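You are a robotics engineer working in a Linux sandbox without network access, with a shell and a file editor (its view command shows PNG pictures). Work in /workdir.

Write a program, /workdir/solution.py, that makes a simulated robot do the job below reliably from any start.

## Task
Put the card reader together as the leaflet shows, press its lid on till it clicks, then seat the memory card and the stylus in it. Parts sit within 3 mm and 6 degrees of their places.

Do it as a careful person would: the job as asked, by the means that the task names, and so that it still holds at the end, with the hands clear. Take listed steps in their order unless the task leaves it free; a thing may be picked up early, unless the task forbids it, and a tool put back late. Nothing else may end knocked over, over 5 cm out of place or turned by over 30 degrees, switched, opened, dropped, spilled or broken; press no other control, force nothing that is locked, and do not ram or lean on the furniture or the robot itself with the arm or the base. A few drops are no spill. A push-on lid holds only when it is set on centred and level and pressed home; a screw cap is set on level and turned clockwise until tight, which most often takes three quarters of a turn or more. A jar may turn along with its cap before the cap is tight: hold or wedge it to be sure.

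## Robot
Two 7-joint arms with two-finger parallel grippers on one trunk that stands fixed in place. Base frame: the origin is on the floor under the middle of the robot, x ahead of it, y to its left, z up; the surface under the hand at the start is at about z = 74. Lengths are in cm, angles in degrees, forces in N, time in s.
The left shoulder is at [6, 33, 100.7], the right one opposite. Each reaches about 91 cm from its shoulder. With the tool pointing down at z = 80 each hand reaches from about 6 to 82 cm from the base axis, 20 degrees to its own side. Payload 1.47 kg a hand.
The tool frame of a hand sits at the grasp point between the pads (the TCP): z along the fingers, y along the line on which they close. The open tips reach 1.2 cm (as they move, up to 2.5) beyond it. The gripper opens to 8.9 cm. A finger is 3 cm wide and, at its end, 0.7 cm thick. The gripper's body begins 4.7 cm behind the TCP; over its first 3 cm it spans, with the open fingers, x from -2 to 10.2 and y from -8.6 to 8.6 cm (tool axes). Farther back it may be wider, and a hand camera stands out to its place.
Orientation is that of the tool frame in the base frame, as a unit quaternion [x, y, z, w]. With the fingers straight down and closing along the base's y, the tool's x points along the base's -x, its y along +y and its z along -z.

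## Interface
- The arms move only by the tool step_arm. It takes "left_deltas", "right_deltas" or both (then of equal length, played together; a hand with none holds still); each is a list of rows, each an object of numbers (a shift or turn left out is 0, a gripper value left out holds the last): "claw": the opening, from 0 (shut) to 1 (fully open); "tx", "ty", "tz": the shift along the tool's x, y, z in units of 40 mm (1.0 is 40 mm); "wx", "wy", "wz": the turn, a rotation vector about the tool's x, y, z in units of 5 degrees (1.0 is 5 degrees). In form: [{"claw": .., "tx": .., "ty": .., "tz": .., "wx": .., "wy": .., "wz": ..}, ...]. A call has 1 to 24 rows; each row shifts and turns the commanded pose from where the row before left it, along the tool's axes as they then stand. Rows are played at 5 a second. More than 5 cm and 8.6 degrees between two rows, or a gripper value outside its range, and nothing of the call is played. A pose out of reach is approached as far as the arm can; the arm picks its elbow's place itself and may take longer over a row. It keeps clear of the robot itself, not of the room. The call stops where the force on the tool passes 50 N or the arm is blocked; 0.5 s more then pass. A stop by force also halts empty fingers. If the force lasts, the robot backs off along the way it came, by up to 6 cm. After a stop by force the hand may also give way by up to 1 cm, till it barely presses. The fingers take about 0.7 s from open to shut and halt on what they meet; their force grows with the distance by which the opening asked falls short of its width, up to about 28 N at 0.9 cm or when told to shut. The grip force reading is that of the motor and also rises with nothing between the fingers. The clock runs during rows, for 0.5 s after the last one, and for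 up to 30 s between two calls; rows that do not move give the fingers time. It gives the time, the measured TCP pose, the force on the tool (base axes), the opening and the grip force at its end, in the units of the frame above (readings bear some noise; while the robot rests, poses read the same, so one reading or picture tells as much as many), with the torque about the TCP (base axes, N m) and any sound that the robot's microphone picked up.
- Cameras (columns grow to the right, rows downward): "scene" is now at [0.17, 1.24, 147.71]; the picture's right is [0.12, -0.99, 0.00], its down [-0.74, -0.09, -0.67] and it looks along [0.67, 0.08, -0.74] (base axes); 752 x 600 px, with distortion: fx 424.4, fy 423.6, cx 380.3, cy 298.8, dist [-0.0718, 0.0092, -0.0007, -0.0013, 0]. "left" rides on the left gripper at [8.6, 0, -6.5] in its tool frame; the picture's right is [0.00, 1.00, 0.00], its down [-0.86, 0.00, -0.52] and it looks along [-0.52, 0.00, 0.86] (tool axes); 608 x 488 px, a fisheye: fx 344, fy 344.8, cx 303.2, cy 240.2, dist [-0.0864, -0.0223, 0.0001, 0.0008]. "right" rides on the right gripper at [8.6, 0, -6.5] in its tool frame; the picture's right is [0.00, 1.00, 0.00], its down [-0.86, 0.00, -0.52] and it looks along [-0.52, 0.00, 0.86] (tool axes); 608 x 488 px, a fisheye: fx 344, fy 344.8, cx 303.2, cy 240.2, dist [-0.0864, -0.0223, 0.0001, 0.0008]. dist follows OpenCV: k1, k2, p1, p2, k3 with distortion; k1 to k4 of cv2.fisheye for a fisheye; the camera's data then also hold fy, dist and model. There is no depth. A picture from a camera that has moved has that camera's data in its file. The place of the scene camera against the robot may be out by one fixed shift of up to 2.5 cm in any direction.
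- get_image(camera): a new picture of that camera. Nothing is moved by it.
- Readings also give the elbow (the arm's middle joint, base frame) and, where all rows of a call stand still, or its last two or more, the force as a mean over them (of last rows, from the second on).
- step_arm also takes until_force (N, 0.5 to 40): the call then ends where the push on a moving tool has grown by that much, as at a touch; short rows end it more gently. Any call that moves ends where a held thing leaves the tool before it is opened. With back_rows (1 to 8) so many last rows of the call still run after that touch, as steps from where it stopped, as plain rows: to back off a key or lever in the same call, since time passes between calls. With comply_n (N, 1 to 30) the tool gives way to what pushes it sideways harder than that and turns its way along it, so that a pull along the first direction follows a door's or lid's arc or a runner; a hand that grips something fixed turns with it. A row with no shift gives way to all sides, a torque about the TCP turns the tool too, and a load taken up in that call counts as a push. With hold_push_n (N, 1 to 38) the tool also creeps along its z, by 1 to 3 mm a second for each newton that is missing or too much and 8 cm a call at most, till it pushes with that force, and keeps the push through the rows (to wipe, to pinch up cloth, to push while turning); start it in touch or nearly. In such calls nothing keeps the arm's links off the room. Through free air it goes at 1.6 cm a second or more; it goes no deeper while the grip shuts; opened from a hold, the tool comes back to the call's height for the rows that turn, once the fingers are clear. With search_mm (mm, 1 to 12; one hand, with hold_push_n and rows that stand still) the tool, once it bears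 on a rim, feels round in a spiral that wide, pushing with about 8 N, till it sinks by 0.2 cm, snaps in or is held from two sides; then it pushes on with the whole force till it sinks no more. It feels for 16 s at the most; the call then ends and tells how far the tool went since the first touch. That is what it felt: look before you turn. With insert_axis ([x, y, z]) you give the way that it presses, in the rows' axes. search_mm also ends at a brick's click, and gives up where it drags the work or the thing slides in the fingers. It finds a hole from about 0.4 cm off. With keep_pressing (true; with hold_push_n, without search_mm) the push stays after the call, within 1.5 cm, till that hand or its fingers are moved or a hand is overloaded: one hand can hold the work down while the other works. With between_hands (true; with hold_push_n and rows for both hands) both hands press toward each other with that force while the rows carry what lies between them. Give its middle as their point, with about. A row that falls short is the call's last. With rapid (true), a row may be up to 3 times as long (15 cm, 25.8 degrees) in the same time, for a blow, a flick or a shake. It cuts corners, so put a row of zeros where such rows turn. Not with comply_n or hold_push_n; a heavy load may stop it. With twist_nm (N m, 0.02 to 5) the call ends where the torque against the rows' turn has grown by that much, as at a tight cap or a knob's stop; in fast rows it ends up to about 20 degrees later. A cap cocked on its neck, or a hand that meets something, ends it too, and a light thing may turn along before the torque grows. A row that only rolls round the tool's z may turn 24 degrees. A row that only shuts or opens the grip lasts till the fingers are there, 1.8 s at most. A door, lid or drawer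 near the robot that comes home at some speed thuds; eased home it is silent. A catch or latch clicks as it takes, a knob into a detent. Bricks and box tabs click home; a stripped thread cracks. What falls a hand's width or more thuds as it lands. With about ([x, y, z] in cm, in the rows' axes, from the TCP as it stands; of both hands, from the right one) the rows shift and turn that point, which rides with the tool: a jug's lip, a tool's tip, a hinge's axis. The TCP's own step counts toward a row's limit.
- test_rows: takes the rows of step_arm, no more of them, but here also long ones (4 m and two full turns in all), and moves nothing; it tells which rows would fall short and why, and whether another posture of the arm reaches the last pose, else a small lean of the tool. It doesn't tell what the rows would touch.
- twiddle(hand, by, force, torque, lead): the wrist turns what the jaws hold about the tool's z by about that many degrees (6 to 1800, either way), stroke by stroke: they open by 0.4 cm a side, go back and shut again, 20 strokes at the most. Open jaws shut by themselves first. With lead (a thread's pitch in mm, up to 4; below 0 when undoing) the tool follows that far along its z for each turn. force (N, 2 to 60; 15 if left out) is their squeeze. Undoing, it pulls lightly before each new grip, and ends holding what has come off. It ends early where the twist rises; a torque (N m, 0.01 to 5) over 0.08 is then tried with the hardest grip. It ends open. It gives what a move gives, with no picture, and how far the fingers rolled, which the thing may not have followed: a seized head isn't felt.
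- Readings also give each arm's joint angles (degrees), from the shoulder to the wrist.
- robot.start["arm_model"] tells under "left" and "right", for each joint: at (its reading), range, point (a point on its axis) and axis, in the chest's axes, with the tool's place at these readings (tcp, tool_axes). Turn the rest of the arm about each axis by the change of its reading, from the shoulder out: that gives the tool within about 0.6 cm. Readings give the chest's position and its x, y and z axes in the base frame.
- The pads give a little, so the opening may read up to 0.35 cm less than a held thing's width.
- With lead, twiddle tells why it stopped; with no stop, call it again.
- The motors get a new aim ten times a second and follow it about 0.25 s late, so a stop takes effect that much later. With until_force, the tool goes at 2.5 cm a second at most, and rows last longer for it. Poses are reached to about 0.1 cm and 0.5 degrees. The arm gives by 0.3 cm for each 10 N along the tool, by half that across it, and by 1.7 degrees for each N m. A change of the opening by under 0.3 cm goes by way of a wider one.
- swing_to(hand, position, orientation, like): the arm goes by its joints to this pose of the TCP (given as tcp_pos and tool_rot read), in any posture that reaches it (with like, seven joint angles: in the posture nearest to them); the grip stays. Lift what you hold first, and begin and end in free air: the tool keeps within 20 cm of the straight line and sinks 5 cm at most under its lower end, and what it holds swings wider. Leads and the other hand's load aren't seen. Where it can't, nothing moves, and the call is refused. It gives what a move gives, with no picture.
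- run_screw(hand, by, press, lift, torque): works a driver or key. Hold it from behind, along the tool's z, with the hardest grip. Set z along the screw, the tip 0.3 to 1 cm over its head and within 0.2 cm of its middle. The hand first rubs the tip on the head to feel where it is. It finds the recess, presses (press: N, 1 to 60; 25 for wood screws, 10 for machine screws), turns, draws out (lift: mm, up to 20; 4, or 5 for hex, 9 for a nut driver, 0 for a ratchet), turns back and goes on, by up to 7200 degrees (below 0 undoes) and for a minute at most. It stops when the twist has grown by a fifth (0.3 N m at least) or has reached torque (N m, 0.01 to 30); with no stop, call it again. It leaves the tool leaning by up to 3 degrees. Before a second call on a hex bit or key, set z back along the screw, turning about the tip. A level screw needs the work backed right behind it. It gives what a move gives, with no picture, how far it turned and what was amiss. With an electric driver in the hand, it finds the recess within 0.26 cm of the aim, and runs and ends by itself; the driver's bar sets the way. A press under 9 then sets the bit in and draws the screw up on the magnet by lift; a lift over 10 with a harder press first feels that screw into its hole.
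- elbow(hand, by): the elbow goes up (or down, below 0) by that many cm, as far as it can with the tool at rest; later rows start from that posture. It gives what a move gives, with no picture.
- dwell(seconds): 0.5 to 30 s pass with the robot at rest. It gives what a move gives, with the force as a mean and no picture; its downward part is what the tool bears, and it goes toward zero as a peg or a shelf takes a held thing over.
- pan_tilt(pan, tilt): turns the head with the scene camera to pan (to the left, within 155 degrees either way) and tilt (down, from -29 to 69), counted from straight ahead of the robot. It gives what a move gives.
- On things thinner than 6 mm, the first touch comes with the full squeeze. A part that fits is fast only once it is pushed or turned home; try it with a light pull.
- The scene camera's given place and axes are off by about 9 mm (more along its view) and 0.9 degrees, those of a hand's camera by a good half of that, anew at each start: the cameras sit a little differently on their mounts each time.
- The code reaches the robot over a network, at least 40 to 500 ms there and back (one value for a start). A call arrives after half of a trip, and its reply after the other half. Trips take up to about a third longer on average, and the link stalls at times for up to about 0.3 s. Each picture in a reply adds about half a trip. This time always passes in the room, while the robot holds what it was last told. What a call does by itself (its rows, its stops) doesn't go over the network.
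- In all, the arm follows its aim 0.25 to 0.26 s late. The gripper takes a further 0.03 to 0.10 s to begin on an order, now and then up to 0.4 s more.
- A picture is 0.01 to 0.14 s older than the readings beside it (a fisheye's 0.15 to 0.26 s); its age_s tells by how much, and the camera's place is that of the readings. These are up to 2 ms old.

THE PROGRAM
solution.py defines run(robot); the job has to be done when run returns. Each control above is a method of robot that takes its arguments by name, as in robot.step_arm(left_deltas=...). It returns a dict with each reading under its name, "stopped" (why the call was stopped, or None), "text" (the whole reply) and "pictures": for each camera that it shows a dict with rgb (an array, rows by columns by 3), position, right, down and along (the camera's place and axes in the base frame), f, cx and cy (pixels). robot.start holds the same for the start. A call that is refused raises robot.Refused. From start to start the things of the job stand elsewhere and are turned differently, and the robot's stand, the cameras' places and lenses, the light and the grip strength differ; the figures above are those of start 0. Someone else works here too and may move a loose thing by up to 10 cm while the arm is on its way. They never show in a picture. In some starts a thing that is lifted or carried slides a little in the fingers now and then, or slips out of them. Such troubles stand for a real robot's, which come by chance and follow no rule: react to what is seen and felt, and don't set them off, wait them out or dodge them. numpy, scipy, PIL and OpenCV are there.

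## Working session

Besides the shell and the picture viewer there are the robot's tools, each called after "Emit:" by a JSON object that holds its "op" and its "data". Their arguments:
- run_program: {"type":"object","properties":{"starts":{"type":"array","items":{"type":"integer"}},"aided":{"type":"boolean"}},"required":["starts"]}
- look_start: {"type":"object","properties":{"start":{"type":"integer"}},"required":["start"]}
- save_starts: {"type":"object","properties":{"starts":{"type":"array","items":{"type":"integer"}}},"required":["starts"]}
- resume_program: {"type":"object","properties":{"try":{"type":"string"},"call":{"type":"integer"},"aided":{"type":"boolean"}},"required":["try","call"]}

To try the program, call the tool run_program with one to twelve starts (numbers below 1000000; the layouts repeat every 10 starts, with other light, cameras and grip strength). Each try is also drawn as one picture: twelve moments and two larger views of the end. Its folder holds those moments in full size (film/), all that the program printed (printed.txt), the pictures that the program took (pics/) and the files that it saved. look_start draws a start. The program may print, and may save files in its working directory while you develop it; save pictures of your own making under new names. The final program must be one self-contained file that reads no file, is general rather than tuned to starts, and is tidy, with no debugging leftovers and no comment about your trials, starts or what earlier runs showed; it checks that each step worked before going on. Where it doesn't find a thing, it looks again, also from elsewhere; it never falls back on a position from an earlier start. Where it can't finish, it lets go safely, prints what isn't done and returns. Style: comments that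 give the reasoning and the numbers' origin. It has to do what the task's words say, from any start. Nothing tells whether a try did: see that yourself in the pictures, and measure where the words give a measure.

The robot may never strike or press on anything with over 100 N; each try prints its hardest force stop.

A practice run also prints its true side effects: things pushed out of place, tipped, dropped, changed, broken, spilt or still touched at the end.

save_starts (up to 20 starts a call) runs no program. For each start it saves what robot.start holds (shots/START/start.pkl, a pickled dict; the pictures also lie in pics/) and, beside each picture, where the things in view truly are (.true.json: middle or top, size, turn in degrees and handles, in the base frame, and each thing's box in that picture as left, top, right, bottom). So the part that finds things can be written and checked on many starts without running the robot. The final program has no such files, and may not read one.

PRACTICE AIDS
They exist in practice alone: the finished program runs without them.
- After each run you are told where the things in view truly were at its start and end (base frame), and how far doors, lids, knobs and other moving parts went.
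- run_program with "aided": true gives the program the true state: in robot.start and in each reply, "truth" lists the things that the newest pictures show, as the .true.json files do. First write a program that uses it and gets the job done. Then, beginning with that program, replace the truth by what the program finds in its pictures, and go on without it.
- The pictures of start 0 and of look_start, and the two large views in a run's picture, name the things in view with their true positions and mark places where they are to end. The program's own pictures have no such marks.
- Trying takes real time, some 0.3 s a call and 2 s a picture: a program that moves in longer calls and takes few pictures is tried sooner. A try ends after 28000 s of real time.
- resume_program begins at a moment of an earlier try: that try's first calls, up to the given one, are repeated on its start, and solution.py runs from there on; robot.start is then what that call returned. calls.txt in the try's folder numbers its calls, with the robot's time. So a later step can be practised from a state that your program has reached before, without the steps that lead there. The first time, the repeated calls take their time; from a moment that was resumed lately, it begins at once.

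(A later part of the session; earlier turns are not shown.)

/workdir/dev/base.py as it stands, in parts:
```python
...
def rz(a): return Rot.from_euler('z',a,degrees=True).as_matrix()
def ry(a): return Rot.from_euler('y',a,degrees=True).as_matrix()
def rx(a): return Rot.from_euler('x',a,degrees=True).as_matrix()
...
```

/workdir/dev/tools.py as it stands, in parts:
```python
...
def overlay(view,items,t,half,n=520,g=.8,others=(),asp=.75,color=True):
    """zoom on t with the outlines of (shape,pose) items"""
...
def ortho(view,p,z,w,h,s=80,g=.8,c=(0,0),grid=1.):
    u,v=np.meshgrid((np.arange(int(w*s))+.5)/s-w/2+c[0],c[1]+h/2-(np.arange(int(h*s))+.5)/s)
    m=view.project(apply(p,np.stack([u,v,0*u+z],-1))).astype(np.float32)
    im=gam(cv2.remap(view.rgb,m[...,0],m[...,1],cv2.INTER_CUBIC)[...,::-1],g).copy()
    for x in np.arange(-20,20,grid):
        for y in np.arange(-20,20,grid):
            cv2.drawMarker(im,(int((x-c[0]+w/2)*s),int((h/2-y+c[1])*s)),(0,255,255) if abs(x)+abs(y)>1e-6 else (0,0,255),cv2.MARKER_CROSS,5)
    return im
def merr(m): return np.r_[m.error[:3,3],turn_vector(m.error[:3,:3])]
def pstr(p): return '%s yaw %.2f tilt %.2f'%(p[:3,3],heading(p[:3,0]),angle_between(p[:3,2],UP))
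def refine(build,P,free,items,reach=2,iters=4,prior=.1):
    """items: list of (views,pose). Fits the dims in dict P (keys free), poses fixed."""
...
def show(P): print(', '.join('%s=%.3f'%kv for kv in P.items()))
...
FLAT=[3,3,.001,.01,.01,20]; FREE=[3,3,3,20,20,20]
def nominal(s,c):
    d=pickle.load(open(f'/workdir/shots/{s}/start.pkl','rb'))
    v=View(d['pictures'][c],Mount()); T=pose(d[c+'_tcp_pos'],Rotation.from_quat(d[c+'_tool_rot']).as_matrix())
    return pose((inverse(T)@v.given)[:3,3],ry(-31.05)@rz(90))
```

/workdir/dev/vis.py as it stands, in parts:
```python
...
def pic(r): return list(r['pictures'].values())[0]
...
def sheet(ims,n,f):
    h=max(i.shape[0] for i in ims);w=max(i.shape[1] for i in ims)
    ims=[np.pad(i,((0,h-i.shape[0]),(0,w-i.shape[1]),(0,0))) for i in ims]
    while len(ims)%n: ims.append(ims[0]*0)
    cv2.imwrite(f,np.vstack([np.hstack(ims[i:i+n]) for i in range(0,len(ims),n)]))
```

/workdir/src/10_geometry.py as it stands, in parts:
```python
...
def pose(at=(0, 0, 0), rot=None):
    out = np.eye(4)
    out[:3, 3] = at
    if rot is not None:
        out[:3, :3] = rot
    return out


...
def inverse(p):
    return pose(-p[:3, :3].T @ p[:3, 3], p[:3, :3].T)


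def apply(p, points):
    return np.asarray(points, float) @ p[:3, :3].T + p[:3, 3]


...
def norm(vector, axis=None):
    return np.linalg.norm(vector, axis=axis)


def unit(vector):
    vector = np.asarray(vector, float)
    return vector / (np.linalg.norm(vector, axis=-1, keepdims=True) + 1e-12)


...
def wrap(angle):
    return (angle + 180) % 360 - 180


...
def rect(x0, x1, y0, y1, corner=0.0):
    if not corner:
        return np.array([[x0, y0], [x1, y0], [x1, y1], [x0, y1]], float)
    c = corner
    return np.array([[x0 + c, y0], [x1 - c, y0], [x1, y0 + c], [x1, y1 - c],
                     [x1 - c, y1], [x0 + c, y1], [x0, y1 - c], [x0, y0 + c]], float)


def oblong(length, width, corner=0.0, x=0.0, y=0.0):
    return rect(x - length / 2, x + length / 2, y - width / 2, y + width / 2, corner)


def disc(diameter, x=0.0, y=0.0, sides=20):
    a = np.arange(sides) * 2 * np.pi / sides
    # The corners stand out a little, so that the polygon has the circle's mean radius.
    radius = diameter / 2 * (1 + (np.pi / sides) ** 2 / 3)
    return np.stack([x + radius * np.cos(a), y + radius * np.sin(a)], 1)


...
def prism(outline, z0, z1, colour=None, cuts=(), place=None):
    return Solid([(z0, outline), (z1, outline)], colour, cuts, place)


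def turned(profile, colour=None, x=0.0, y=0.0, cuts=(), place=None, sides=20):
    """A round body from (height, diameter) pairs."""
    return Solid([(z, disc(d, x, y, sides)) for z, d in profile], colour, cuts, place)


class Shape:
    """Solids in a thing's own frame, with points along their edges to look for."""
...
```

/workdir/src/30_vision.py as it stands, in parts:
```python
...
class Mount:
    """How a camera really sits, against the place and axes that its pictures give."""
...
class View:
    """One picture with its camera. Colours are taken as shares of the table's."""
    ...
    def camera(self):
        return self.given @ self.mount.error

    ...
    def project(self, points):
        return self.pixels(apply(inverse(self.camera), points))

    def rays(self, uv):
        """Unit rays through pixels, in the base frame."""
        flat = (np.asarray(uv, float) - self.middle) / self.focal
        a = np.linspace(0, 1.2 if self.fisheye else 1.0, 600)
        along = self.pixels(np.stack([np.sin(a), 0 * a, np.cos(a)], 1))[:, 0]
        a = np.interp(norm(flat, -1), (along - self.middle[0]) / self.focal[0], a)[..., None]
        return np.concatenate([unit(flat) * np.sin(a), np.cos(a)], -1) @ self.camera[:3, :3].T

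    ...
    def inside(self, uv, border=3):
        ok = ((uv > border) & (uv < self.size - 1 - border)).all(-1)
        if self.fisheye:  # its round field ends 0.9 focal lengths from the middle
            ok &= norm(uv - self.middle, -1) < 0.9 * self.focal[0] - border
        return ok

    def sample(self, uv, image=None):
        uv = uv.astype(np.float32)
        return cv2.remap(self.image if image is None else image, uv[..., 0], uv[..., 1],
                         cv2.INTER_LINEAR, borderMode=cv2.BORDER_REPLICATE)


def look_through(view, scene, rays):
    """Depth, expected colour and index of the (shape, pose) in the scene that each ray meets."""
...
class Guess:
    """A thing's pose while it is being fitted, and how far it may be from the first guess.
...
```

View /workdir/v/a.png

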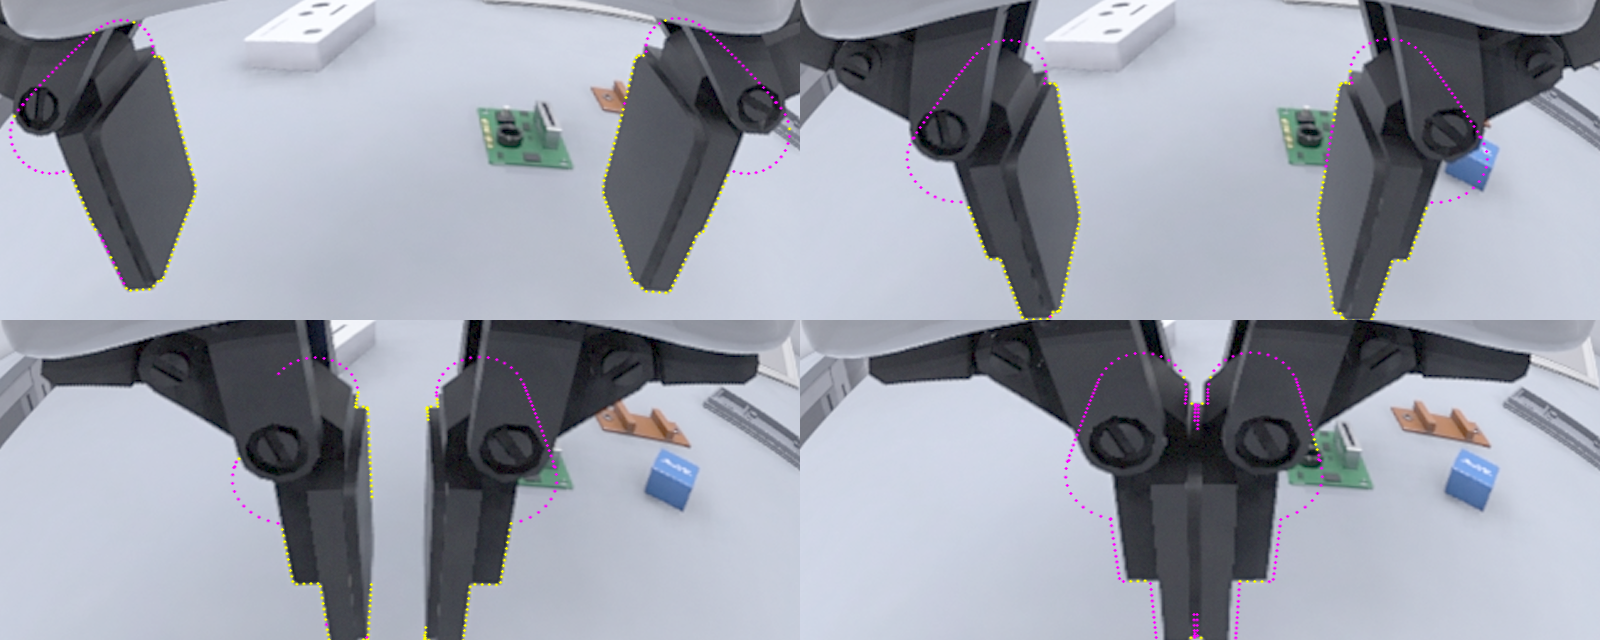

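```bash
cd /workdir; cat >> dev/tools.py <<'EOF'
def _box(x0,x1,y0,y1,z0,z1): return prism(rect(x0,x1,min(y0,y1),max(y0,y1)),z0,z1,(.1,.1,.1))
def fing0(w):
    t=2.46-5.5+np.sqrt(5.5**2-(w/2-.9)**2);h=w/2;out=[]
    for s in(-1,1):
        out+=[_box(-1.52,1.52,s*(h+.16),s*(h+.74),t-3.55,t),prism(oblong(3.72,2.96,.2),0,.14,(.1,.1,.1),place=pose([0,s*(h+(.02 if s>0 else .16)),t-1.82],np.array([[0,1,0],[0,0,1],[1,0,0.]]))),_box(-.75,.75,s*(h+.74),s*(h+1.42),t-3.5,t-.96)]
    return Shape(out)
def calib0(pics,ws,N):
    m=Mount();V=[View(p,m) for p in pics]
    # dark silhouette search for a first shift
    G=[Guess(fing0(w),v.given@inverse(N),[.001]*3+[.001]*3) for v,w in zip(V,ws)]
    for reach in (40,30,20,12,8,4,2,2):
        m0=m.error.copy()
        for v,g in zip(V,G): fit([g],[v],(reach,),mounts=[m])
    print('calib',merr(m),[round(g.agreement,2) for g in G]);return m
EOF
cat > dev/m3.py <<'EOF'
from tools import *
L=pickle.load(open('runs/003_start7/log.pkl','rb'))
m=calib0([pic(L['fing1'])],[8.88],nominal(7,'right')); V=[View(pic(L['shell_%d'%i]),m) for i in (0,1,2,3,4,8,9)]
L6=pickle.load(open('runs/004_start6/log.pkl','rb'))
m6=calib0([pic(L6['rfing1'])],[8.88],nominal(6,'right')); V6=[View(pic(L6['shell_%d'%i]),m6) for i in (0,1,2,3,4)]
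S=(.55,.55,.56)
def shell(l=9.6,w=5.6,bh=.4,ol=9.15,ow=5.15,il=8.8,iw=4.8,h=1.3,f=.25,dx0=1.5,dx1=1.67,dh=.9,px1=4.2,py0=-2.3,py1=.55,sx=2.9,sy=1.5,sd=1.15,sc=1.3,x0=-3.7,x1=.9,y0=-1.7,y1=1.7,pd=.7,ph=.6,nd=.35,nh=1.2):
    return Shape([prism(oblong(l,w,.1),0,bh,S,[prism(oblong(il,iw),f,bh)]),prism(oblong(ol,ow,.08),bh,h,S,[prism(oblong(il,iw),bh,h)]),
      prism(rect(dx0,il/2,-iw/2,iw/2),f,dh,S,[prism(rect(dx1,px1,py0,py1),f,dh),prism(disc(sd,sx,sy),f,dh-.07),turned([(dh-.07,sd),(dh,sc)],x=sx,y=sy)])]+
      [prism(disc(pd,x,y,16),f,ph,S) for x in (x0,x1) for y in (y0,y1)]+[turned([(ph,nd),(nh-.08,nd),(nh,nd-.14)],S,x,y,sides=16) for x,y in ((x0,y0),(x1,y1))])
P={k:v for k,v in zip(shell.__code__.co_varnames,shell.__defaults__)}
g=Guess(shell(**P),pose([44.7,-11.9,74],rz(78)),[.2,.2,.1,.01,.01,.5])
fit([g],V,(8,4,4,2,2));print(pstr(g.pose),g.agreement,merr(m))
g6=Guess(shell(**P),pose([58.6,.6,74],rz(53)),[.2,.2,.1,.01,.01,.5])
fit([g6],V6,(8,4,4,2,2));print(pstr(g6.pose),g6.agreement,merr(m6))
for k in range(6):
    P=refine(shell,P,[k for k in P if k not in 'l w sx sy x0 x1 y0 y1'.split()],[(V,g.pose),(V6,g6.pose)],reach=4 if k<3 else 2)
    g=Guess(shell(**P),g.pose,FLAT);fit([g],V,(3,1.5),mounts=[m])
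    g6=Guess(shell(**P),g6.pose,FLAT);fit([g6],V6,(3,1.5),mounts=[m6])
show(P);print(pstr(g.pose),g.agreement,merr(m));print(pstr(g6.pose),g6.agreement,merr(m6))
sheet([overlay(V[i],[(g.shape,g.pose)],g.centre,5.8,750,.6,asp=.6) for i in (0,1,2)]+[overlay(V6[4],[(g.shape,g6.pose)],g6.centre,5.8,750,.6,asp=.6)],2,'v/b.png')
pickle.dump(m.error,open('dev/m7right.pkl','wb'));pickle.dump(m6.error,open('dev/m6right.pkl','wb'))
EOF
python3 dev/m3.py
```

```text
calib [ 0.288 -0.687  1.729 -0.241  0.608  0.41 ] [np.float64(0.73)]
calib [ 0.297  0.569 -0.787 -0.425  0.297 -0.271] [np.float64(0.76)]
[ 44.765 -11.87   73.858] yaw 77.07 tilt 0.00 0.20097756022896346 [ 0.288 -0.687  1.729 -0.241  0.608  0.41 ]
[58.685  0.605 73.857] yaw 53.26 tilt 0.00 0.29567581510549623 [ 0.297  0.569 -0.787 -0.425  0.297 -0.271]
l=9.600, w=5.600, bh=0.442, ol=8.978, ow=5.022, il=8.555, iw=4.571, h=1.328, f=0.441, dx0=1.503, dx1=1.644, dh=1.008, px1=4.118, py0=-2.215, py1=0.626, sx=2.900, sy=1.500, sd=1.177, sc=1.113, x0=-3.700, x1=0.900, y0=-1.700, y1=1.700, pd=0.703, ph=0.823, nd=0.338, nh=1.432
[ 44.744 -11.835  73.859] yaw 77.47 tilt 0.00 0.6948303963546363 [ 0.374 -0.678  1.675 -0.226  0.165  0.901]
[58.553  0.589 73.858] yaw 52.39 tilt 0.00 0.730656095593838 [ 0.307  0.545 -0.891 -0.385  0.317 -0.162]
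```

View /workdir/v/b.png

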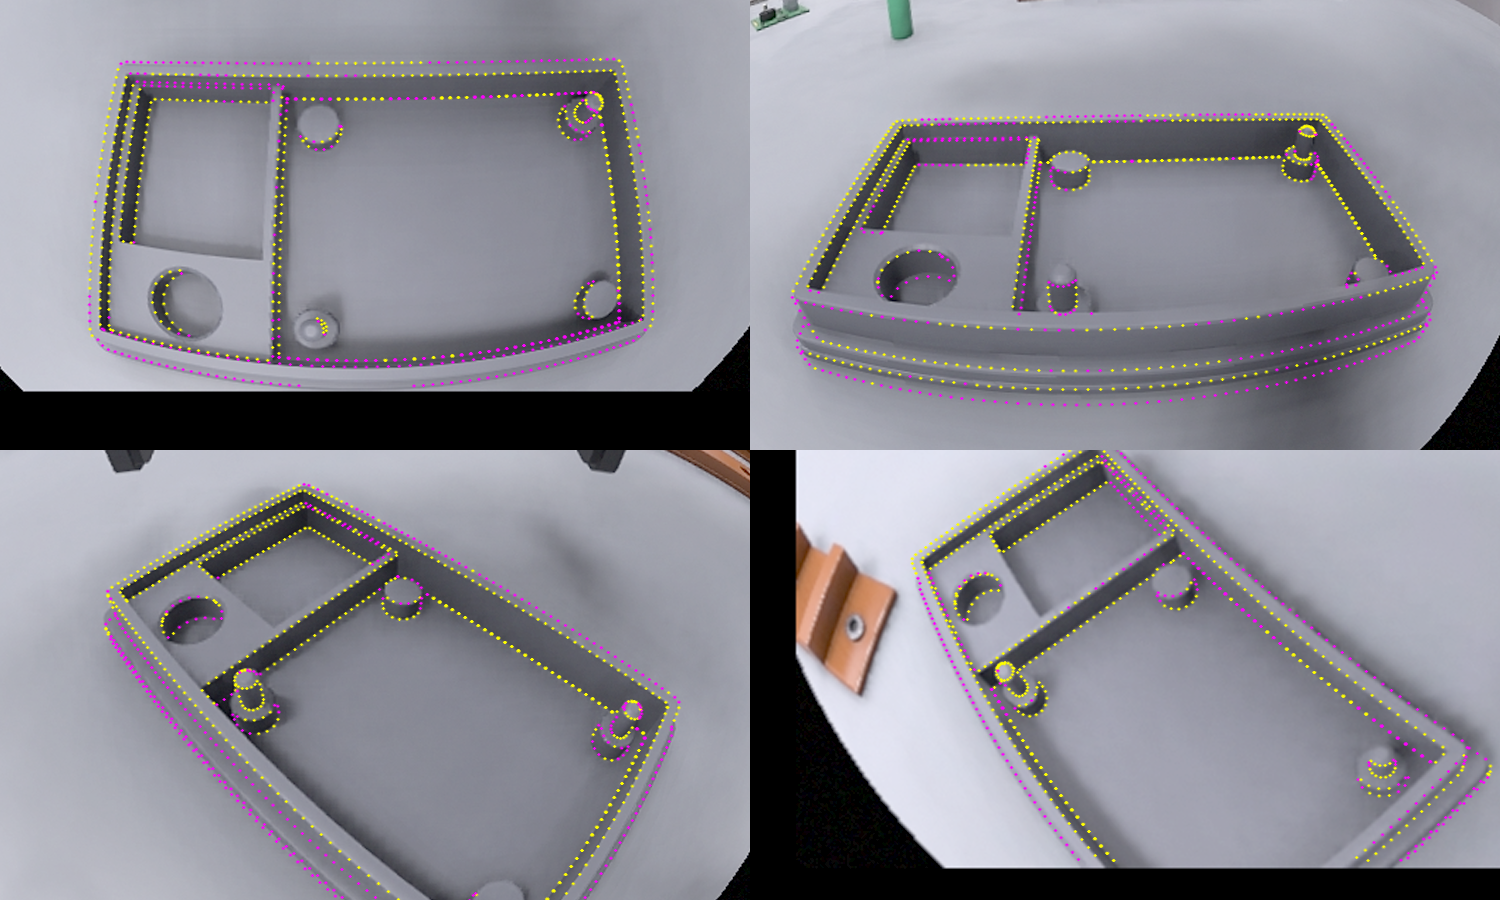

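```bash
cd /workdir; cat > dev/m7.py <<'EOF'
from tools import *
L=pickle.load(open('runs/004_start6/log.pkl','rb'))
m=Mount();m.error=pickle.load(open('dev/m6right.pkl','rb'))
VV=lambda n,k:[View(pic(L[n+'_%d'%i]),m) for i in range(k)]
V=VV('sty',9);VC=VV('card',4);VS=VV('stand',3);VB=VV('button',2);VL=VV('sleeve',2)
K=(.22,.22,.23);M=(np.nan,)*3;O=(1.05,.58,.38)
D=lambda f:{k:v for k,v in zip(f.__code__.co_varnames,f.__defaults__)}
def sty(sd=.45,z1=3.65,nw=1.3,z2=4.85,cl=1.7,cw=1.7,z3=5.25,hl=2.6,hw=2.1,hc=.3,top=6.9,cz=5.6,cd=.6,tip=1.95):
    return Shape([prism(disc(sd,sides=16),0,z1,M),prism(oblong(nw,nw,.08),z1,z2,K),prism(oblong(cl,cw,.2),z2,z3,K),prism(oblong(hl,hw,hc),z3,top,K)]+
      [turned([(hl/2,cd),(tip,.04)],K,place=pose([0,0,cz],ry(a)),sides=12) for a in (90,-90)])
def card(w=2.4,t=.2,h=3.2): return Shape([prism(oblong(w,t),0,h,(1.3,1.1,.35))])
def holder(l=6.0,w=1.7,t=.15,bl=3.4,bw=1.7,h=1.2): return Shape([prism(oblong(l,w),0,t,O),prism(oblong(bl,bw,.08),t,h,O)])
def rack(l=12,w=2.4,t=.15,bl=9.8,bw=2.4,h=.9,a=3.4,d0=1.2,d1=1.4,d2=1.1): return Shape([prism(oblong(l,w),0,t,O),prism(oblong(bl,bw,.08),t,h,O,[prism(disc(d,x),t,h) for d,x in((d0,-a),(d1,0),(d2,a))])])
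def stand(l=7.6,w=2.8,t=.15,bl=5.4,bw=2.8,h=4.0,d=.6): return Shape([prism(oblong(l,w),0,t,O),prism(oblong(bl,bw),t,h,O,[prism(disc(d,sides=12),h-1,h)])])
def cyl(d=1.,h=2.4,c=.1,col=None): return Shape([turned([(0,d),(h-c,d),(h,d-2*c)],CY)])
def run(f,p,slack,views,fixed='',n=5,mm=()):
    P=D(f);g=Guess(f(**P),p,slack);fit([g],views,(16,10,6,4,2))
    for k in range(n):
        P=refine(f,P,[k for k in P if k not in fixed.split()],[(views,g.pose)],reach=8 if k<1 else 5 if k<3 else 2,prior=.2)
        g=Guess(f(**P),g.pose,slack);fit([g],views,(4,2,1.5),mounts=mm)
    print(f.__name__,pstr(g.pose),round(g.agreement,2));show(P);return g
R=rz(-81)@rx(90)
g=run(sty,pose(np.array([57.9,-17.4,75.05])-R@[0,0,3.45],R),[1,1,1,5,5,5],V,'top')
print(g.centre)
c=run(card,pose([67,-18.5,74.4],rz(-90)),[1,1,.001,2,2,2],VC+VS)
h=run(holder,pose([67,-18.5,74],rz(-90)),FLAT,VC+VS+V[:2])
r=run(rack,pose([59,-23.5,74],rz(-90)),FLAT,V+VC+VS)
s=run(stand,pose([67,-29.5,74],rz(-90)),FLAT,VS+VC+VL[:1])
CY=(1.3,.3,.32);cyl.__defaults__=(1.3,2.2,.12);b=run(cyl,pose([40.6,-25,74]),[1,1,.001,.01,.01,.01],VB)
CY=(.45,1.15,.75);cyl.__defaults__=(1.,2.4,.1);q=run(cyl,pose([64.1,-15.5,74]),[1,1,.001,.01,.01,.01],V+VC)
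CY=(.95,.8,.42);cyl.__defaults__=(1.1,2.8,.03);l=run(cyl,pose([55.1,-24.6,74]),[1,1,.001,.01,.01,.01],VL+V)
it=[(x.shape,x.pose) for x in (g,c,h,r,s,q,l)]
sheet([overlay(V[i],it,g.centre,4.8,500,.5) for i in (1,3,4,8)]+[overlay(VC[3],it,c.centre,9,500,.8),overlay(VS[0],it,s.centre,9,500,.8)],3,'v/b.png')
EOF
python3 dev/m7.py
```

```text
sty [ 61.12  -16.841  75.203] yaw -81.26 tilt 91.55 0.51
sd=0.105, z1=3.666, nw=1.357, z2=4.831, cl=1.752, cw=1.969, z3=5.280, hl=2.832, hw=2.014, hc=-0.065, top=6.900, cz=5.615, cd=0.654, tip=1.975
[ 57.711 -17.365  75.11 ]
card [ 67.044 -18.454  74.4  ] yaw -89.99 tilt 1.39 0.58
w=2.369, t=0.217, h=3.155
holder [ 66.966 -18.458  74.   ] yaw -90.13 tilt 0.00 0.85
l=6.347, w=1.935, t=0.237, bl=3.550, bw=1.977, h=1.236
rack [ 58.946 -23.441  74.   ] yaw -90.21 tilt 0.00 0.71
l=12.139, w=2.518, t=0.370, bl=10.937, bw=2.584, h=0.954, a=3.790, d0=1.243, d1=1.427, d2=1.111
stand [ 67.445 -29.685  74.001] yaw -90.11 tilt 0.00 0.49
l=7.770, w=2.719, t=0.229, bl=4.953, bw=2.831, h=3.912, d=0.944
cyl [ 40.506 -24.956  74.   ] yaw -0.00 tilt 0.00 0.81
d=1.251, h=2.096, c=0.000
cyl [ 64.075 -15.513  74.   ] yaw 0.00 tilt 0.00 0.81
d=0.952, h=2.306, c=0.008
cyl [ 55.074 -24.508  74.   ] yaw 0.00 tilt 0.00 0.66
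d=1.073, h=2.784, c=0.011
```

View /workdir/v/b.png

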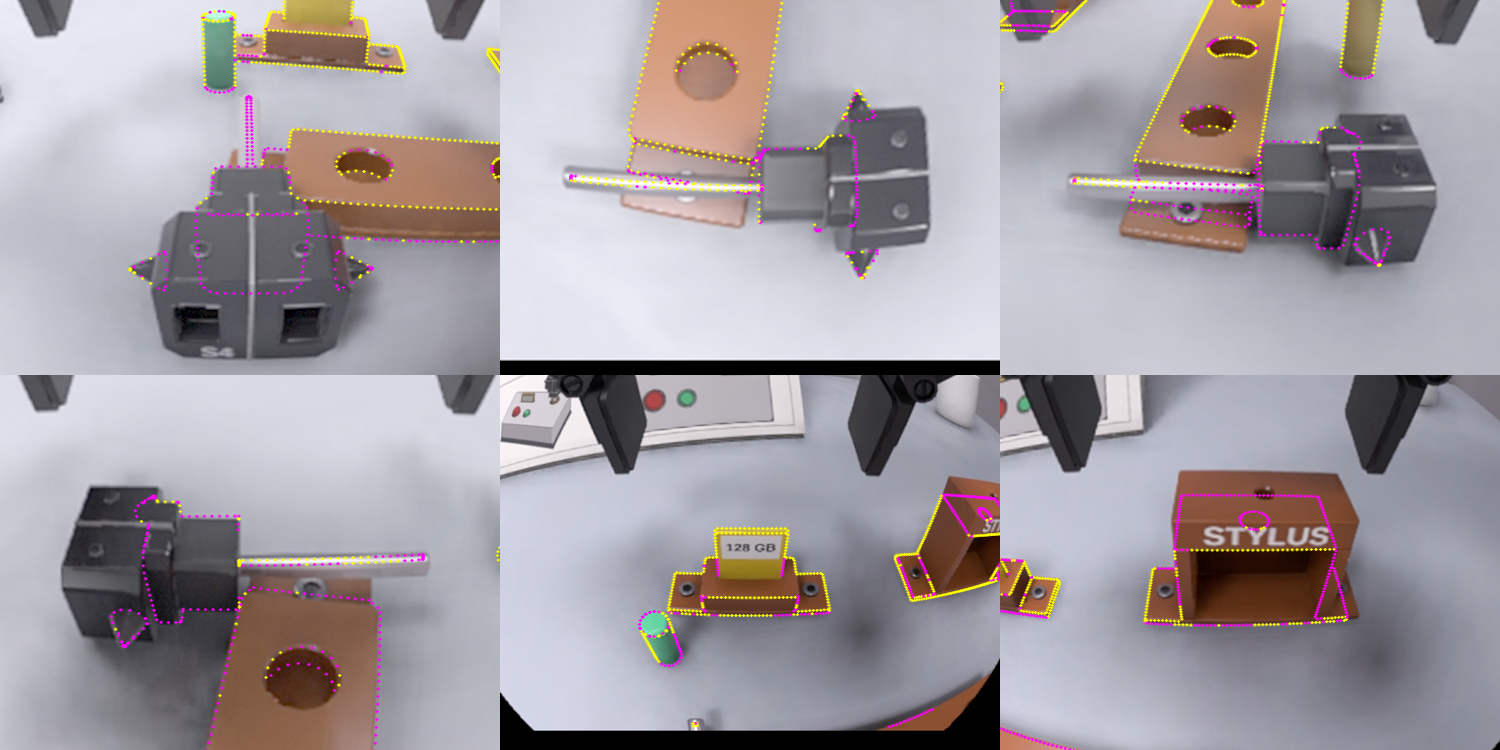

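```bash
cd /workdir; cat > dev/m8.py <<'EOF'
from tools import *
L=pickle.load(open('runs/004_start6/log.pkl','rb'))
m=Mount();m.error=pickle.load(open('dev/m6right.pkl','rb'))
VV=lambda n,k:[View(pic(L[n+'_%d'%i]),m) for i in range(k)]
V=VV('sty',9);VC=VV('card',4);VS=VV('stand',3)
R=rz(-81.2)@rx(90);p=pose(np.array([57.85,-17.38,75.05])-R@[0,0,3.45],R)
# plane: u = stylus z, v = stylus x, normal = stylus y (up)
F=p@pose(rot=np.array([[0,0,1],[1,0,0],[0,1,0]]).T)
a=ortho(V[3],F,0,7.6,4.4,70,.5,(3.5,0),.5);b=ortho(V[3],F,1.05,3.6,4.4,70,.5,(5.5,0),.5)
c=ortho(V[1],p,6.9,4.4,3,70,.5,(0,0),.5)
G=p@pose(rot=np.array([[0,0,1],[0,1,0],[-1,0,0]]).T)
d=ortho(V[4],G,1.35,4,3,70,.5,(5.5,0),.5)
S=pose([67,-29.5,74],rz(-90))
e=ortho(VS[0],S@pose(rot=rx(90)),1.1,11,6,40,.8,(0,2.5));f=ortho(VS[2],S@pose(rot=rz(-90)@rx(90)),2.7,6,6,40,.8,(0,2.5))
g=ortho(VS[1],S,0.2,11,5,40,.8);h=ortho(VS[1],S,5,7,5,40,.8);i=ortho(VC[2],pose([59,-23.5,74],rz(-90)),.9,15,4,40,.8)
L5=pickle.load(open('runs/004_start6/log.pkl','rb'));ml=Mount();ml.error=pickle.load(open('dev/m6left.pkl','rb'))
j=ortho(View(pic(L5['board_0']),ml),pose([59,14,74],rz(-90)),.2,12,6,40,.8);k=ortho(View(pic(L5['bat_0']),ml),pose([59,14,74],rz(-90)),.2,12,6,40,.8)
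def row(l,W=1420):
    H=max(x.shape[0] for x in l);r=np.hstack([np.pad(x,((0,H-x.shape[0]),(0,4),(0,0))) for x in l]);return np.pad(r,((0,4),(0,W-r.shape[1]),(0,0)))
cv2.imwrite('v/b.png',np.vstack([row([a,b,c,d]),row([e,f,g,h]),row([j,k])]))
EOF
python3 dev/m8.py
```

```text
(no output)
```

View /workdir/v/b.png

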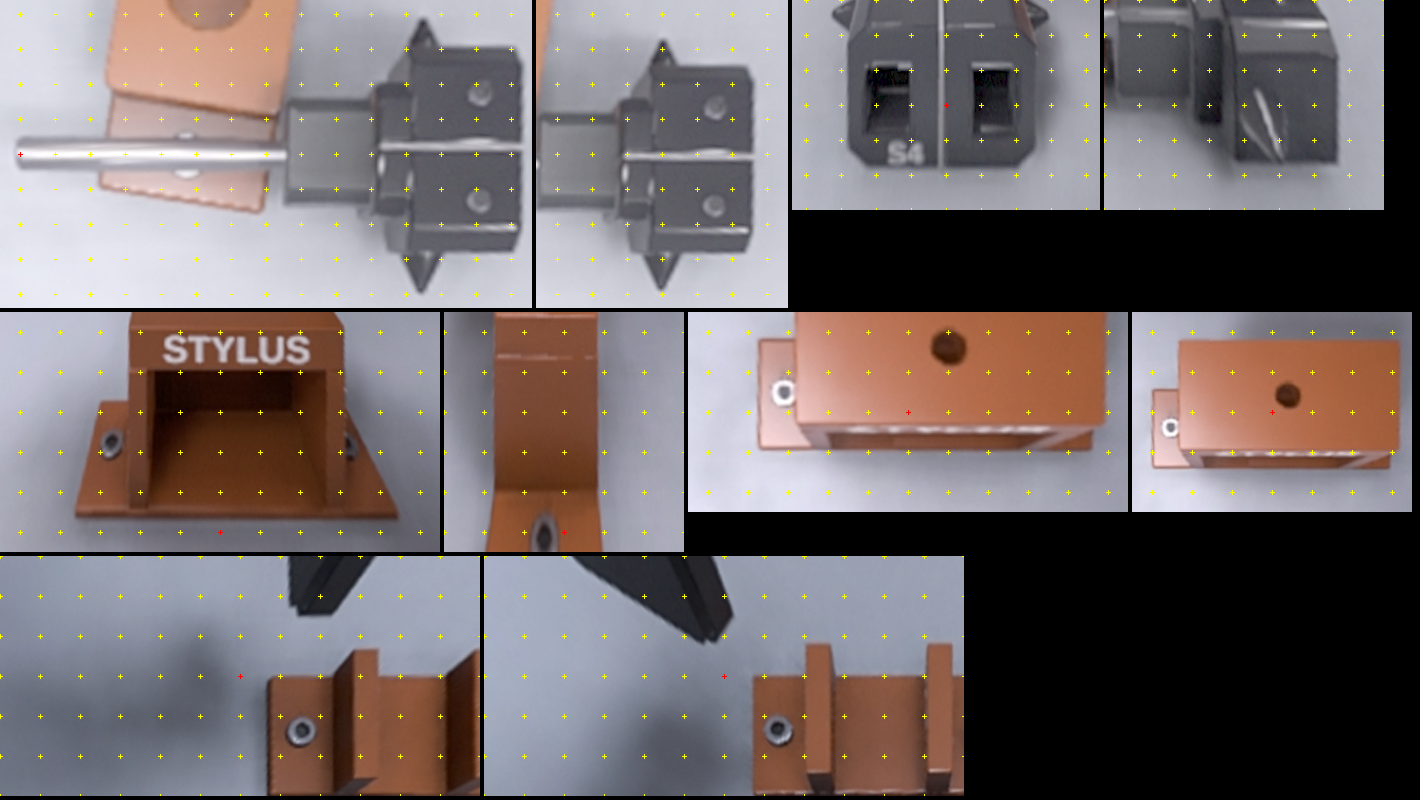

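```bash
cd /workdir; cat > src/20_parts.py <<'EOF'


# ---------------------------------------------------------------------------
# The parts, measured in close-up pictures. Each has its origin in the middle of
# its foot; x runs along the reader toward the battery, y away from the buttons.
# Colours are those of a top face, as shares of the table's red, green and blue.
# ---------------------------------------------------------------------------
GREY, BLACK, WHITE = (0.6, 0.6, 0.6), (0.25, 0.25, 0.25), (1.4, 1.38, 1.38)
GREEN, BLUE, RED, MINT = (0.38, 0.72, 0.42), (0.4, 0.6, 1.15), (1.25, 0.33, 0.35), (0.5, 1.15, 0.8)
BRASS, YELLOW, ORANGE = (1.1, 0.92, 0.5), (1.45, 1.2, 0.4), (1.05, 0.58, 0.38)
METAL = (np.nan,) * 3

BUTTON_AT, PIPE_AT, SLEEVE_AT, CARD_AT = (-2.7, -0.8), (-0.6, -0.9), (2.9, 1.5), (-1.6, 1.2)


def shell_shape():
    inner = oblong(8.58, 4.58)
    solids = [prism(oblong(9.6, 5.6, 0.1), 0, 0.3, GREY),
              prism(oblong(9.0, 5.0, 0.08), 0.3, 1.2, GREY, [prism(inner, 0.3, 1.2)]),
              prism(rect(1.5, 4.29, -2.29, 2.29), 0.3, 0.88, GREY,
                    [prism(oblong(2.48, 2.87, 0, 2.9, -0.8), 0.3, 0.88),
                     prism(disc(1.18, *SLEEVE_AT), 0.3, 0.88)])]
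    solids += [prism(disc(0.7, x, y, 16), 0.3, 0.7, GREY) for x in (-3.7, 0.9) for y in (-1.7, 1.7)]
    solids += [turned([(0.7, 0.34), (1.22, 0.34), (1.3, 0.2)], GREY, x, y, sides=12)
               for x, y in ((-3.7, -1.7), (0.9, 1.7))]
    return Shape(solids)


def board_shape():
    holes = [prism(disc(0.42, 2.3 * s, 1.7 * s, 12), 0, 0.16) for s in (-1, 1)]
    chips = [(2.17, 0.05, 0.7, 0.9), (-2.28, 0.45, 0.5, 0.5), (-0.8, 0.3, 0.8, 0.4)]
    return Shape([prism(oblong(5.5, 4.3, 0.08), 0, 0.16, GREEN, holes),
                  prism(oblong(3.0, 0.78, 0, -0.2, 1.2), 0.16, 1.58, METAL),
                  prism(oblong(2.48, 0.27, 0, -0.2, 1.2), 1.58, 1.585, BLACK),
                  prism(disc(1.4, 0.8, -0.9), 0.16, 0.8, BLACK,
                        [prism(disc(1.06, 0.8, -0.9), 0.16, 0.8)]),
                  prism(oblong(1.0, 1.0, 0, -1.3, -0.8), 0.16, 0.55, BLACK),
                  prism(disc(0.38, -1.3, -0.8, 12), 0.55, 1.11, (1.2, 1.2, 1.15))]
                 + [prism(oblong(a, b, 0, x, y), 0.16, 0.2, BLACK) for x, y, a, b in chips])


def lid_shape():
    # The top is drawn thin over a dark inside, as only the holes' dark part shows well.
    holes = [prism(disc(d, *at), 2.27, 2.3)
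             for d, at in ((1.4, BUTTON_AT), (1.1, PIPE_AT), (1.2, SLEEVE_AT))]
    rims = [turned([(2.3, d), (2.4, d + 0.2)], None, *at)
            for d, at in ((1.4, BUTTON_AT), (1.1, PIPE_AT), (1.2, SLEEVE_AT))]
    slot = prism(oblong(2.6, 0.35, 0, *CARD_AT), 2.27, 2.4)
    dark = [prism(disc(d + 0.1, *at, 12), 2.26, 2.27, BLACK)
            for d, at in ((1.4, BUTTON_AT), (1.1, PIPE_AT), (1.2, SLEEVE_AT))]
    return Shape([prism(oblong(9.6, 5.6, 0.12), 0, 2.4, WHITE, rims + holes + [slot]),
                  prism(oblong(2.6, 0.35, 0, *CARD_AT), 2.27, 2.39, BLACK)]
                 + [prism(disc(d, *at), 2.27, 2.3, BLACK)
                    for d, at in ((1.4, BUTTON_AT), (1.1, PIPE_AT), (1.2, SLEEVE_AT))])


def stylus_shape():
    cones = [turned([(1.35, 0.65), (1.95, 0.05)], BLACK, place=pose([0, 0, 5.75], ry(a)), sides=12)
             for a in (90, -90)]
    return Shape([prism(disc(0.45, sides=16), 0, 3.75, METAL),
                  prism(oblong(1.4, 1.4, 0.08), 3.75, 4.95, BLACK),
                  prism(oblong(1.8, 1.9, 0.2), 4.95, 5.33, BLACK),
                  prism(oblong(2.68, 2.1, 0.3), 5.33, 6.9, BLACK)] + cones)


def holder_shape(plate, blocks):
    """An orange holder: a plate screwed to the table, with (length, x, height) blocks on it."""
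    length, width = plate
    return Shape([prism(oblong(length, width), 0, 0.2, ORANGE)]
                 + [prism(oblong(a, width, 0, x), 0.2, z, ORANGE) for a, x, z in blocks], 0.25)


SHAPES = {
    'shell': shell_shape(),
    'board': board_shape(),
    'battery': Shape([prism(oblong(2.4, 2.8), 0, 1.8, BLUE)]),
    'sleeve': Shape([prism(disc(1.1), 0, 2.8, BRASS, [prism(disc(0.62, sides=12), 0, 2.8)])], 0.08),
    'button': Shape([turned([(0, 1.28), (2.05, 1.28), (2.2, 1.0)], RED)], 0.08),
    'pipe': Shape([turned([(0, 0.98), (2.3, 0.98), (2.4, 0.8)], MINT)], 0.08),
    'lid': lid_shape(),
    'card': Shape([prism(oblong(2.4, 0.21), 0, 3.2, YELLOW)], 0.1),
    'stylus': stylus_shape(),
    'rack': holder_shape((13.3, 2.55), [(10.9, 0, 0.95)]),
    'card holder': holder_shape((6.35, 1.95), [(3.55, 0, 1.23)]),
    'stand': holder_shape((8.3, 2.8), [(5.5, 0, 5.0)]),
    'cradle': holder_shape((6.2, 3.0), [(0.5, -1.35, 1.3), (0.5, 1.35, 1.3)]),
}
EOF
python3 - <<'EOF'
s=open('/workdir/src/20_parts.py').read()
a=s.index('def lid_shape');b=s.index('def stylus_shape')
s=s[:a]+'''def lid_shape():
    # The holes are drawn as dark plugs under their bevels, which is how they look.
    holes = ((1.4, BUTTON_AT), (1.1, PIPE_AT), (1.2, SLEEVE_AT))
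    bevels = [turned([(2.31, d), (2.4, d + 0.18)], None, *at) for d, at in holes]
    return Shape([prism(oblong(9.6, 5.6, 0.12), 0, 2.4, WHITE, bevels),
                  prism(oblong(2.6, 0.35, 0, *CARD_AT), 2.4, 2.405, BLACK)]
                 + [prism(disc(d, *at), 2.31, 2.315, BLACK) for d, at in holes])


'''+s[b:]
open('/workdir/src/20_parts.py','w').write(s)
EOF
cat >> dev/tools.py <<'EOF'
NAMES={'reader shell':'shell','circuit board':'board','battery pack':'battery','brass sleeve':'sleeve','red button':'button','light pipe':'pipe','memory card':'card','reader stylus tool':'stylus','reader lid':'lid','leaflet':'leaflet'}
def truth_of(L):
    T={}
    for r in L.values():
        for t in r.get('truth') or []: T[NAMES.get(t['name'],t['name'])]=t
    return T
EOF
cat > dev/c1.py <<'EOF'
from tools import *
from collections import defaultdict
C=defaultdict(list);ALL={}
for s in range(10):
    L=pickle.load(open(f'runs/005_start{s}/log.pkl','rb'));T=truth_of(L)
    for c in ('left','right'):
        m=calib0([pic(L[c+'0'])],[8.88],nominal(s,c));ALL[s,c]=m.error
        for i in range(4):
            v=View(pic(L[c+str(i)]),m)
            hand=[(fing0(8.88),v.given@inverse(nominal(s,c)))]
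            for n,t in T.items():
                if n not in SHAPES or (t['tilt'] and n!='stylus'): continue
                sh=SHAPES[n];p=pose([*t['centre'][:2],t['foot_top_z'][0]],rz(t['yaw']))
                if n=='stylus':
                    if s!=6: continue
                    R=rz(-81.2)@rx(90);p=pose(np.array([57.85,-17.38,75.05])-R@[0,0,3.45],R)
                cen=apply(p,sh.centre);uv=v.project(cen)
                if not v.inside(uv,30) or uv[1]>330 or norm(cen-v.camera[:3,3])>36: continue
                g=np.stack(np.meshgrid(np.arange(-70,70),np.arange(-70,70)),-1).reshape(-1,2)+np.round(uv)
                d,col,w=look_through(v,[(sh,p)]+hand,v.rays(g))
                main=np.array(sh.solids[3 if n=='stylus' else 0].colour)
                ok=(w==0)&(norm(unit(col)-unit(main),1)<.02)&(col.mean(1)>.55*main.mean())
                ok=cv2.erode(ok.reshape(140,140).astype(np.uint8),np.ones((4,4))).ravel()>0
                if ok.sum()>8: C[n].append(np.percentile(v.sample(g[ok][None])[0],50,axis=0))
pickle.dump(ALL,open('dev/mounts005.pkl','wb'))
for n,x in C.items():
    x=np.array(x);hsv=cv2.cvtColor(x[None].astype(np.float32),cv2.COLOR_RGB2HSV)[0]
    if n=='button': hsv[:,0]=wrap(hsv[:,0])
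    print(n,len(x),'rgb',np.median(x,0),'H',np.percentile(hsv[:,0],[2,50,98]),'S',np.percentile(hsv[:,1],[2,50,98]),'V',np.percentile(hsv[:,2],[2,50,98]))
EOF
python3 dev/c1.py | cut -c1-170 | sed 's/np.float64//'
```

```text
calib [ 0.017 -0.301  0.709 -0.342 -0.427  0.338] [(0.75)]
calib [-0.317 -0.23   0.74  -0.484  0.22   0.244] [(0.75)]
calib [ 0.046  0.13  -0.58  -0.046  0.219 -0.167] [(0.78)]
calib [-0.118 -0.149 -0.426  0.359 -0.449  0.337] [(0.77)]
calib [-0.185 -0.053  0.344  0.053  0.184 -0.447] [(0.75)]
calib [-0.04   0.119 -0.122  0.436 -0.023  0.011] [(0.72)]
calib [ 0.028  0.34   0.272 -0.311 -0.006 -0.6  ] [(0.79)]
calib [-0.077 -0.634 -0.247 -0.531 -0.143 -0.304] [(0.78)]
calib [-0.393  0.499 -0.99  -0.837  0.133  0.181] [(0.77)]
calib [-0.337  0.202  0.211 -0.177  0.548 -0.265] [(0.77)]
calib [-0.038  0.253 -0.199 -0.279 -0.227  0.38 ] [(0.79)]
calib [-0.09   0.897  0.214  0.722  0.437 -0.148] [(0.73)]
calib [-0.216  0.342  0.358 -0.672 -0.068 -0.282] [(0.78)]
calib [ 0.269  0.594 -0.804 -0.319  0.386 -0.342] [(0.69)]
calib [-0.021  0.806 -0.285 -0.205  0.309  0.001] [(0.79)]
calib [ 0.301 -0.669  1.721 -0.106  0.55   0.433] [(0.69)]
calib [-0.162  0.258 -1.175 -0.215 -0.527  0.172] [(0.76)]
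calib [0.597 0.308 0.3   0.183 0.423 0.221] [(0.73)]
calib [ 0.046 -0.625 -0.699  0.09   1.087  0.214] [(0.79)]
calib [-0.372 -0.402 -0.717 -0.18   0.082  0.049] [(0.74)]
battery 26 rgb [0.431 0.714 1.181] H [215.157 218.805 221.289] S [0.359 0.628 0.701] V [0.926 1.181 1.414]
board 20 rgb [0.418 0.778 0.486] H [116.027 132.112 135.435] S [0.2   0.475 0.555] V [0.598 0.778 0.919]
sleeve 24 rgb [0.732 0.608 0.333] H [36.061 41.377 43.125] S [0.372 0.559 0.604] V [0.601 0.732 0.831]
button 24 rgb [1.236 0.38  0.338] H [1.102 2.815 4.19 ] S [0.502 0.709 0.764] V [0.842 1.236 1.489]
shell 25 rgb [0.686 0.688 0.705] H [108.357 246.862 320.841] S [0.006 0.025 0.051] V [0.541 0.705 0.878]
lid 26 rgb [1.509 1.48  1.426] H [12.389 35.642 86.138] S [0.026 0.065 0.12 ] V [1.335 1.517 1.768]
pipe 22 rgb [0.448 0.932 0.639] H [140.707 143.593 150.58 ] S [0.257 0.513 0.57 ] V [0.618 0.932 1.502]
card 20 rgb [0.922 0.771 0.56 ] H [31.323 35.674 44.205] S [0.316 0.395 0.517] V [0.814 0.922 1.149]
stylus 4 rgb [0.261 0.256 0.266] H [ 83.378 263.802 284.55 ] S [0.026 0.04  0.069] V [0.187 0.266 0.847]
```

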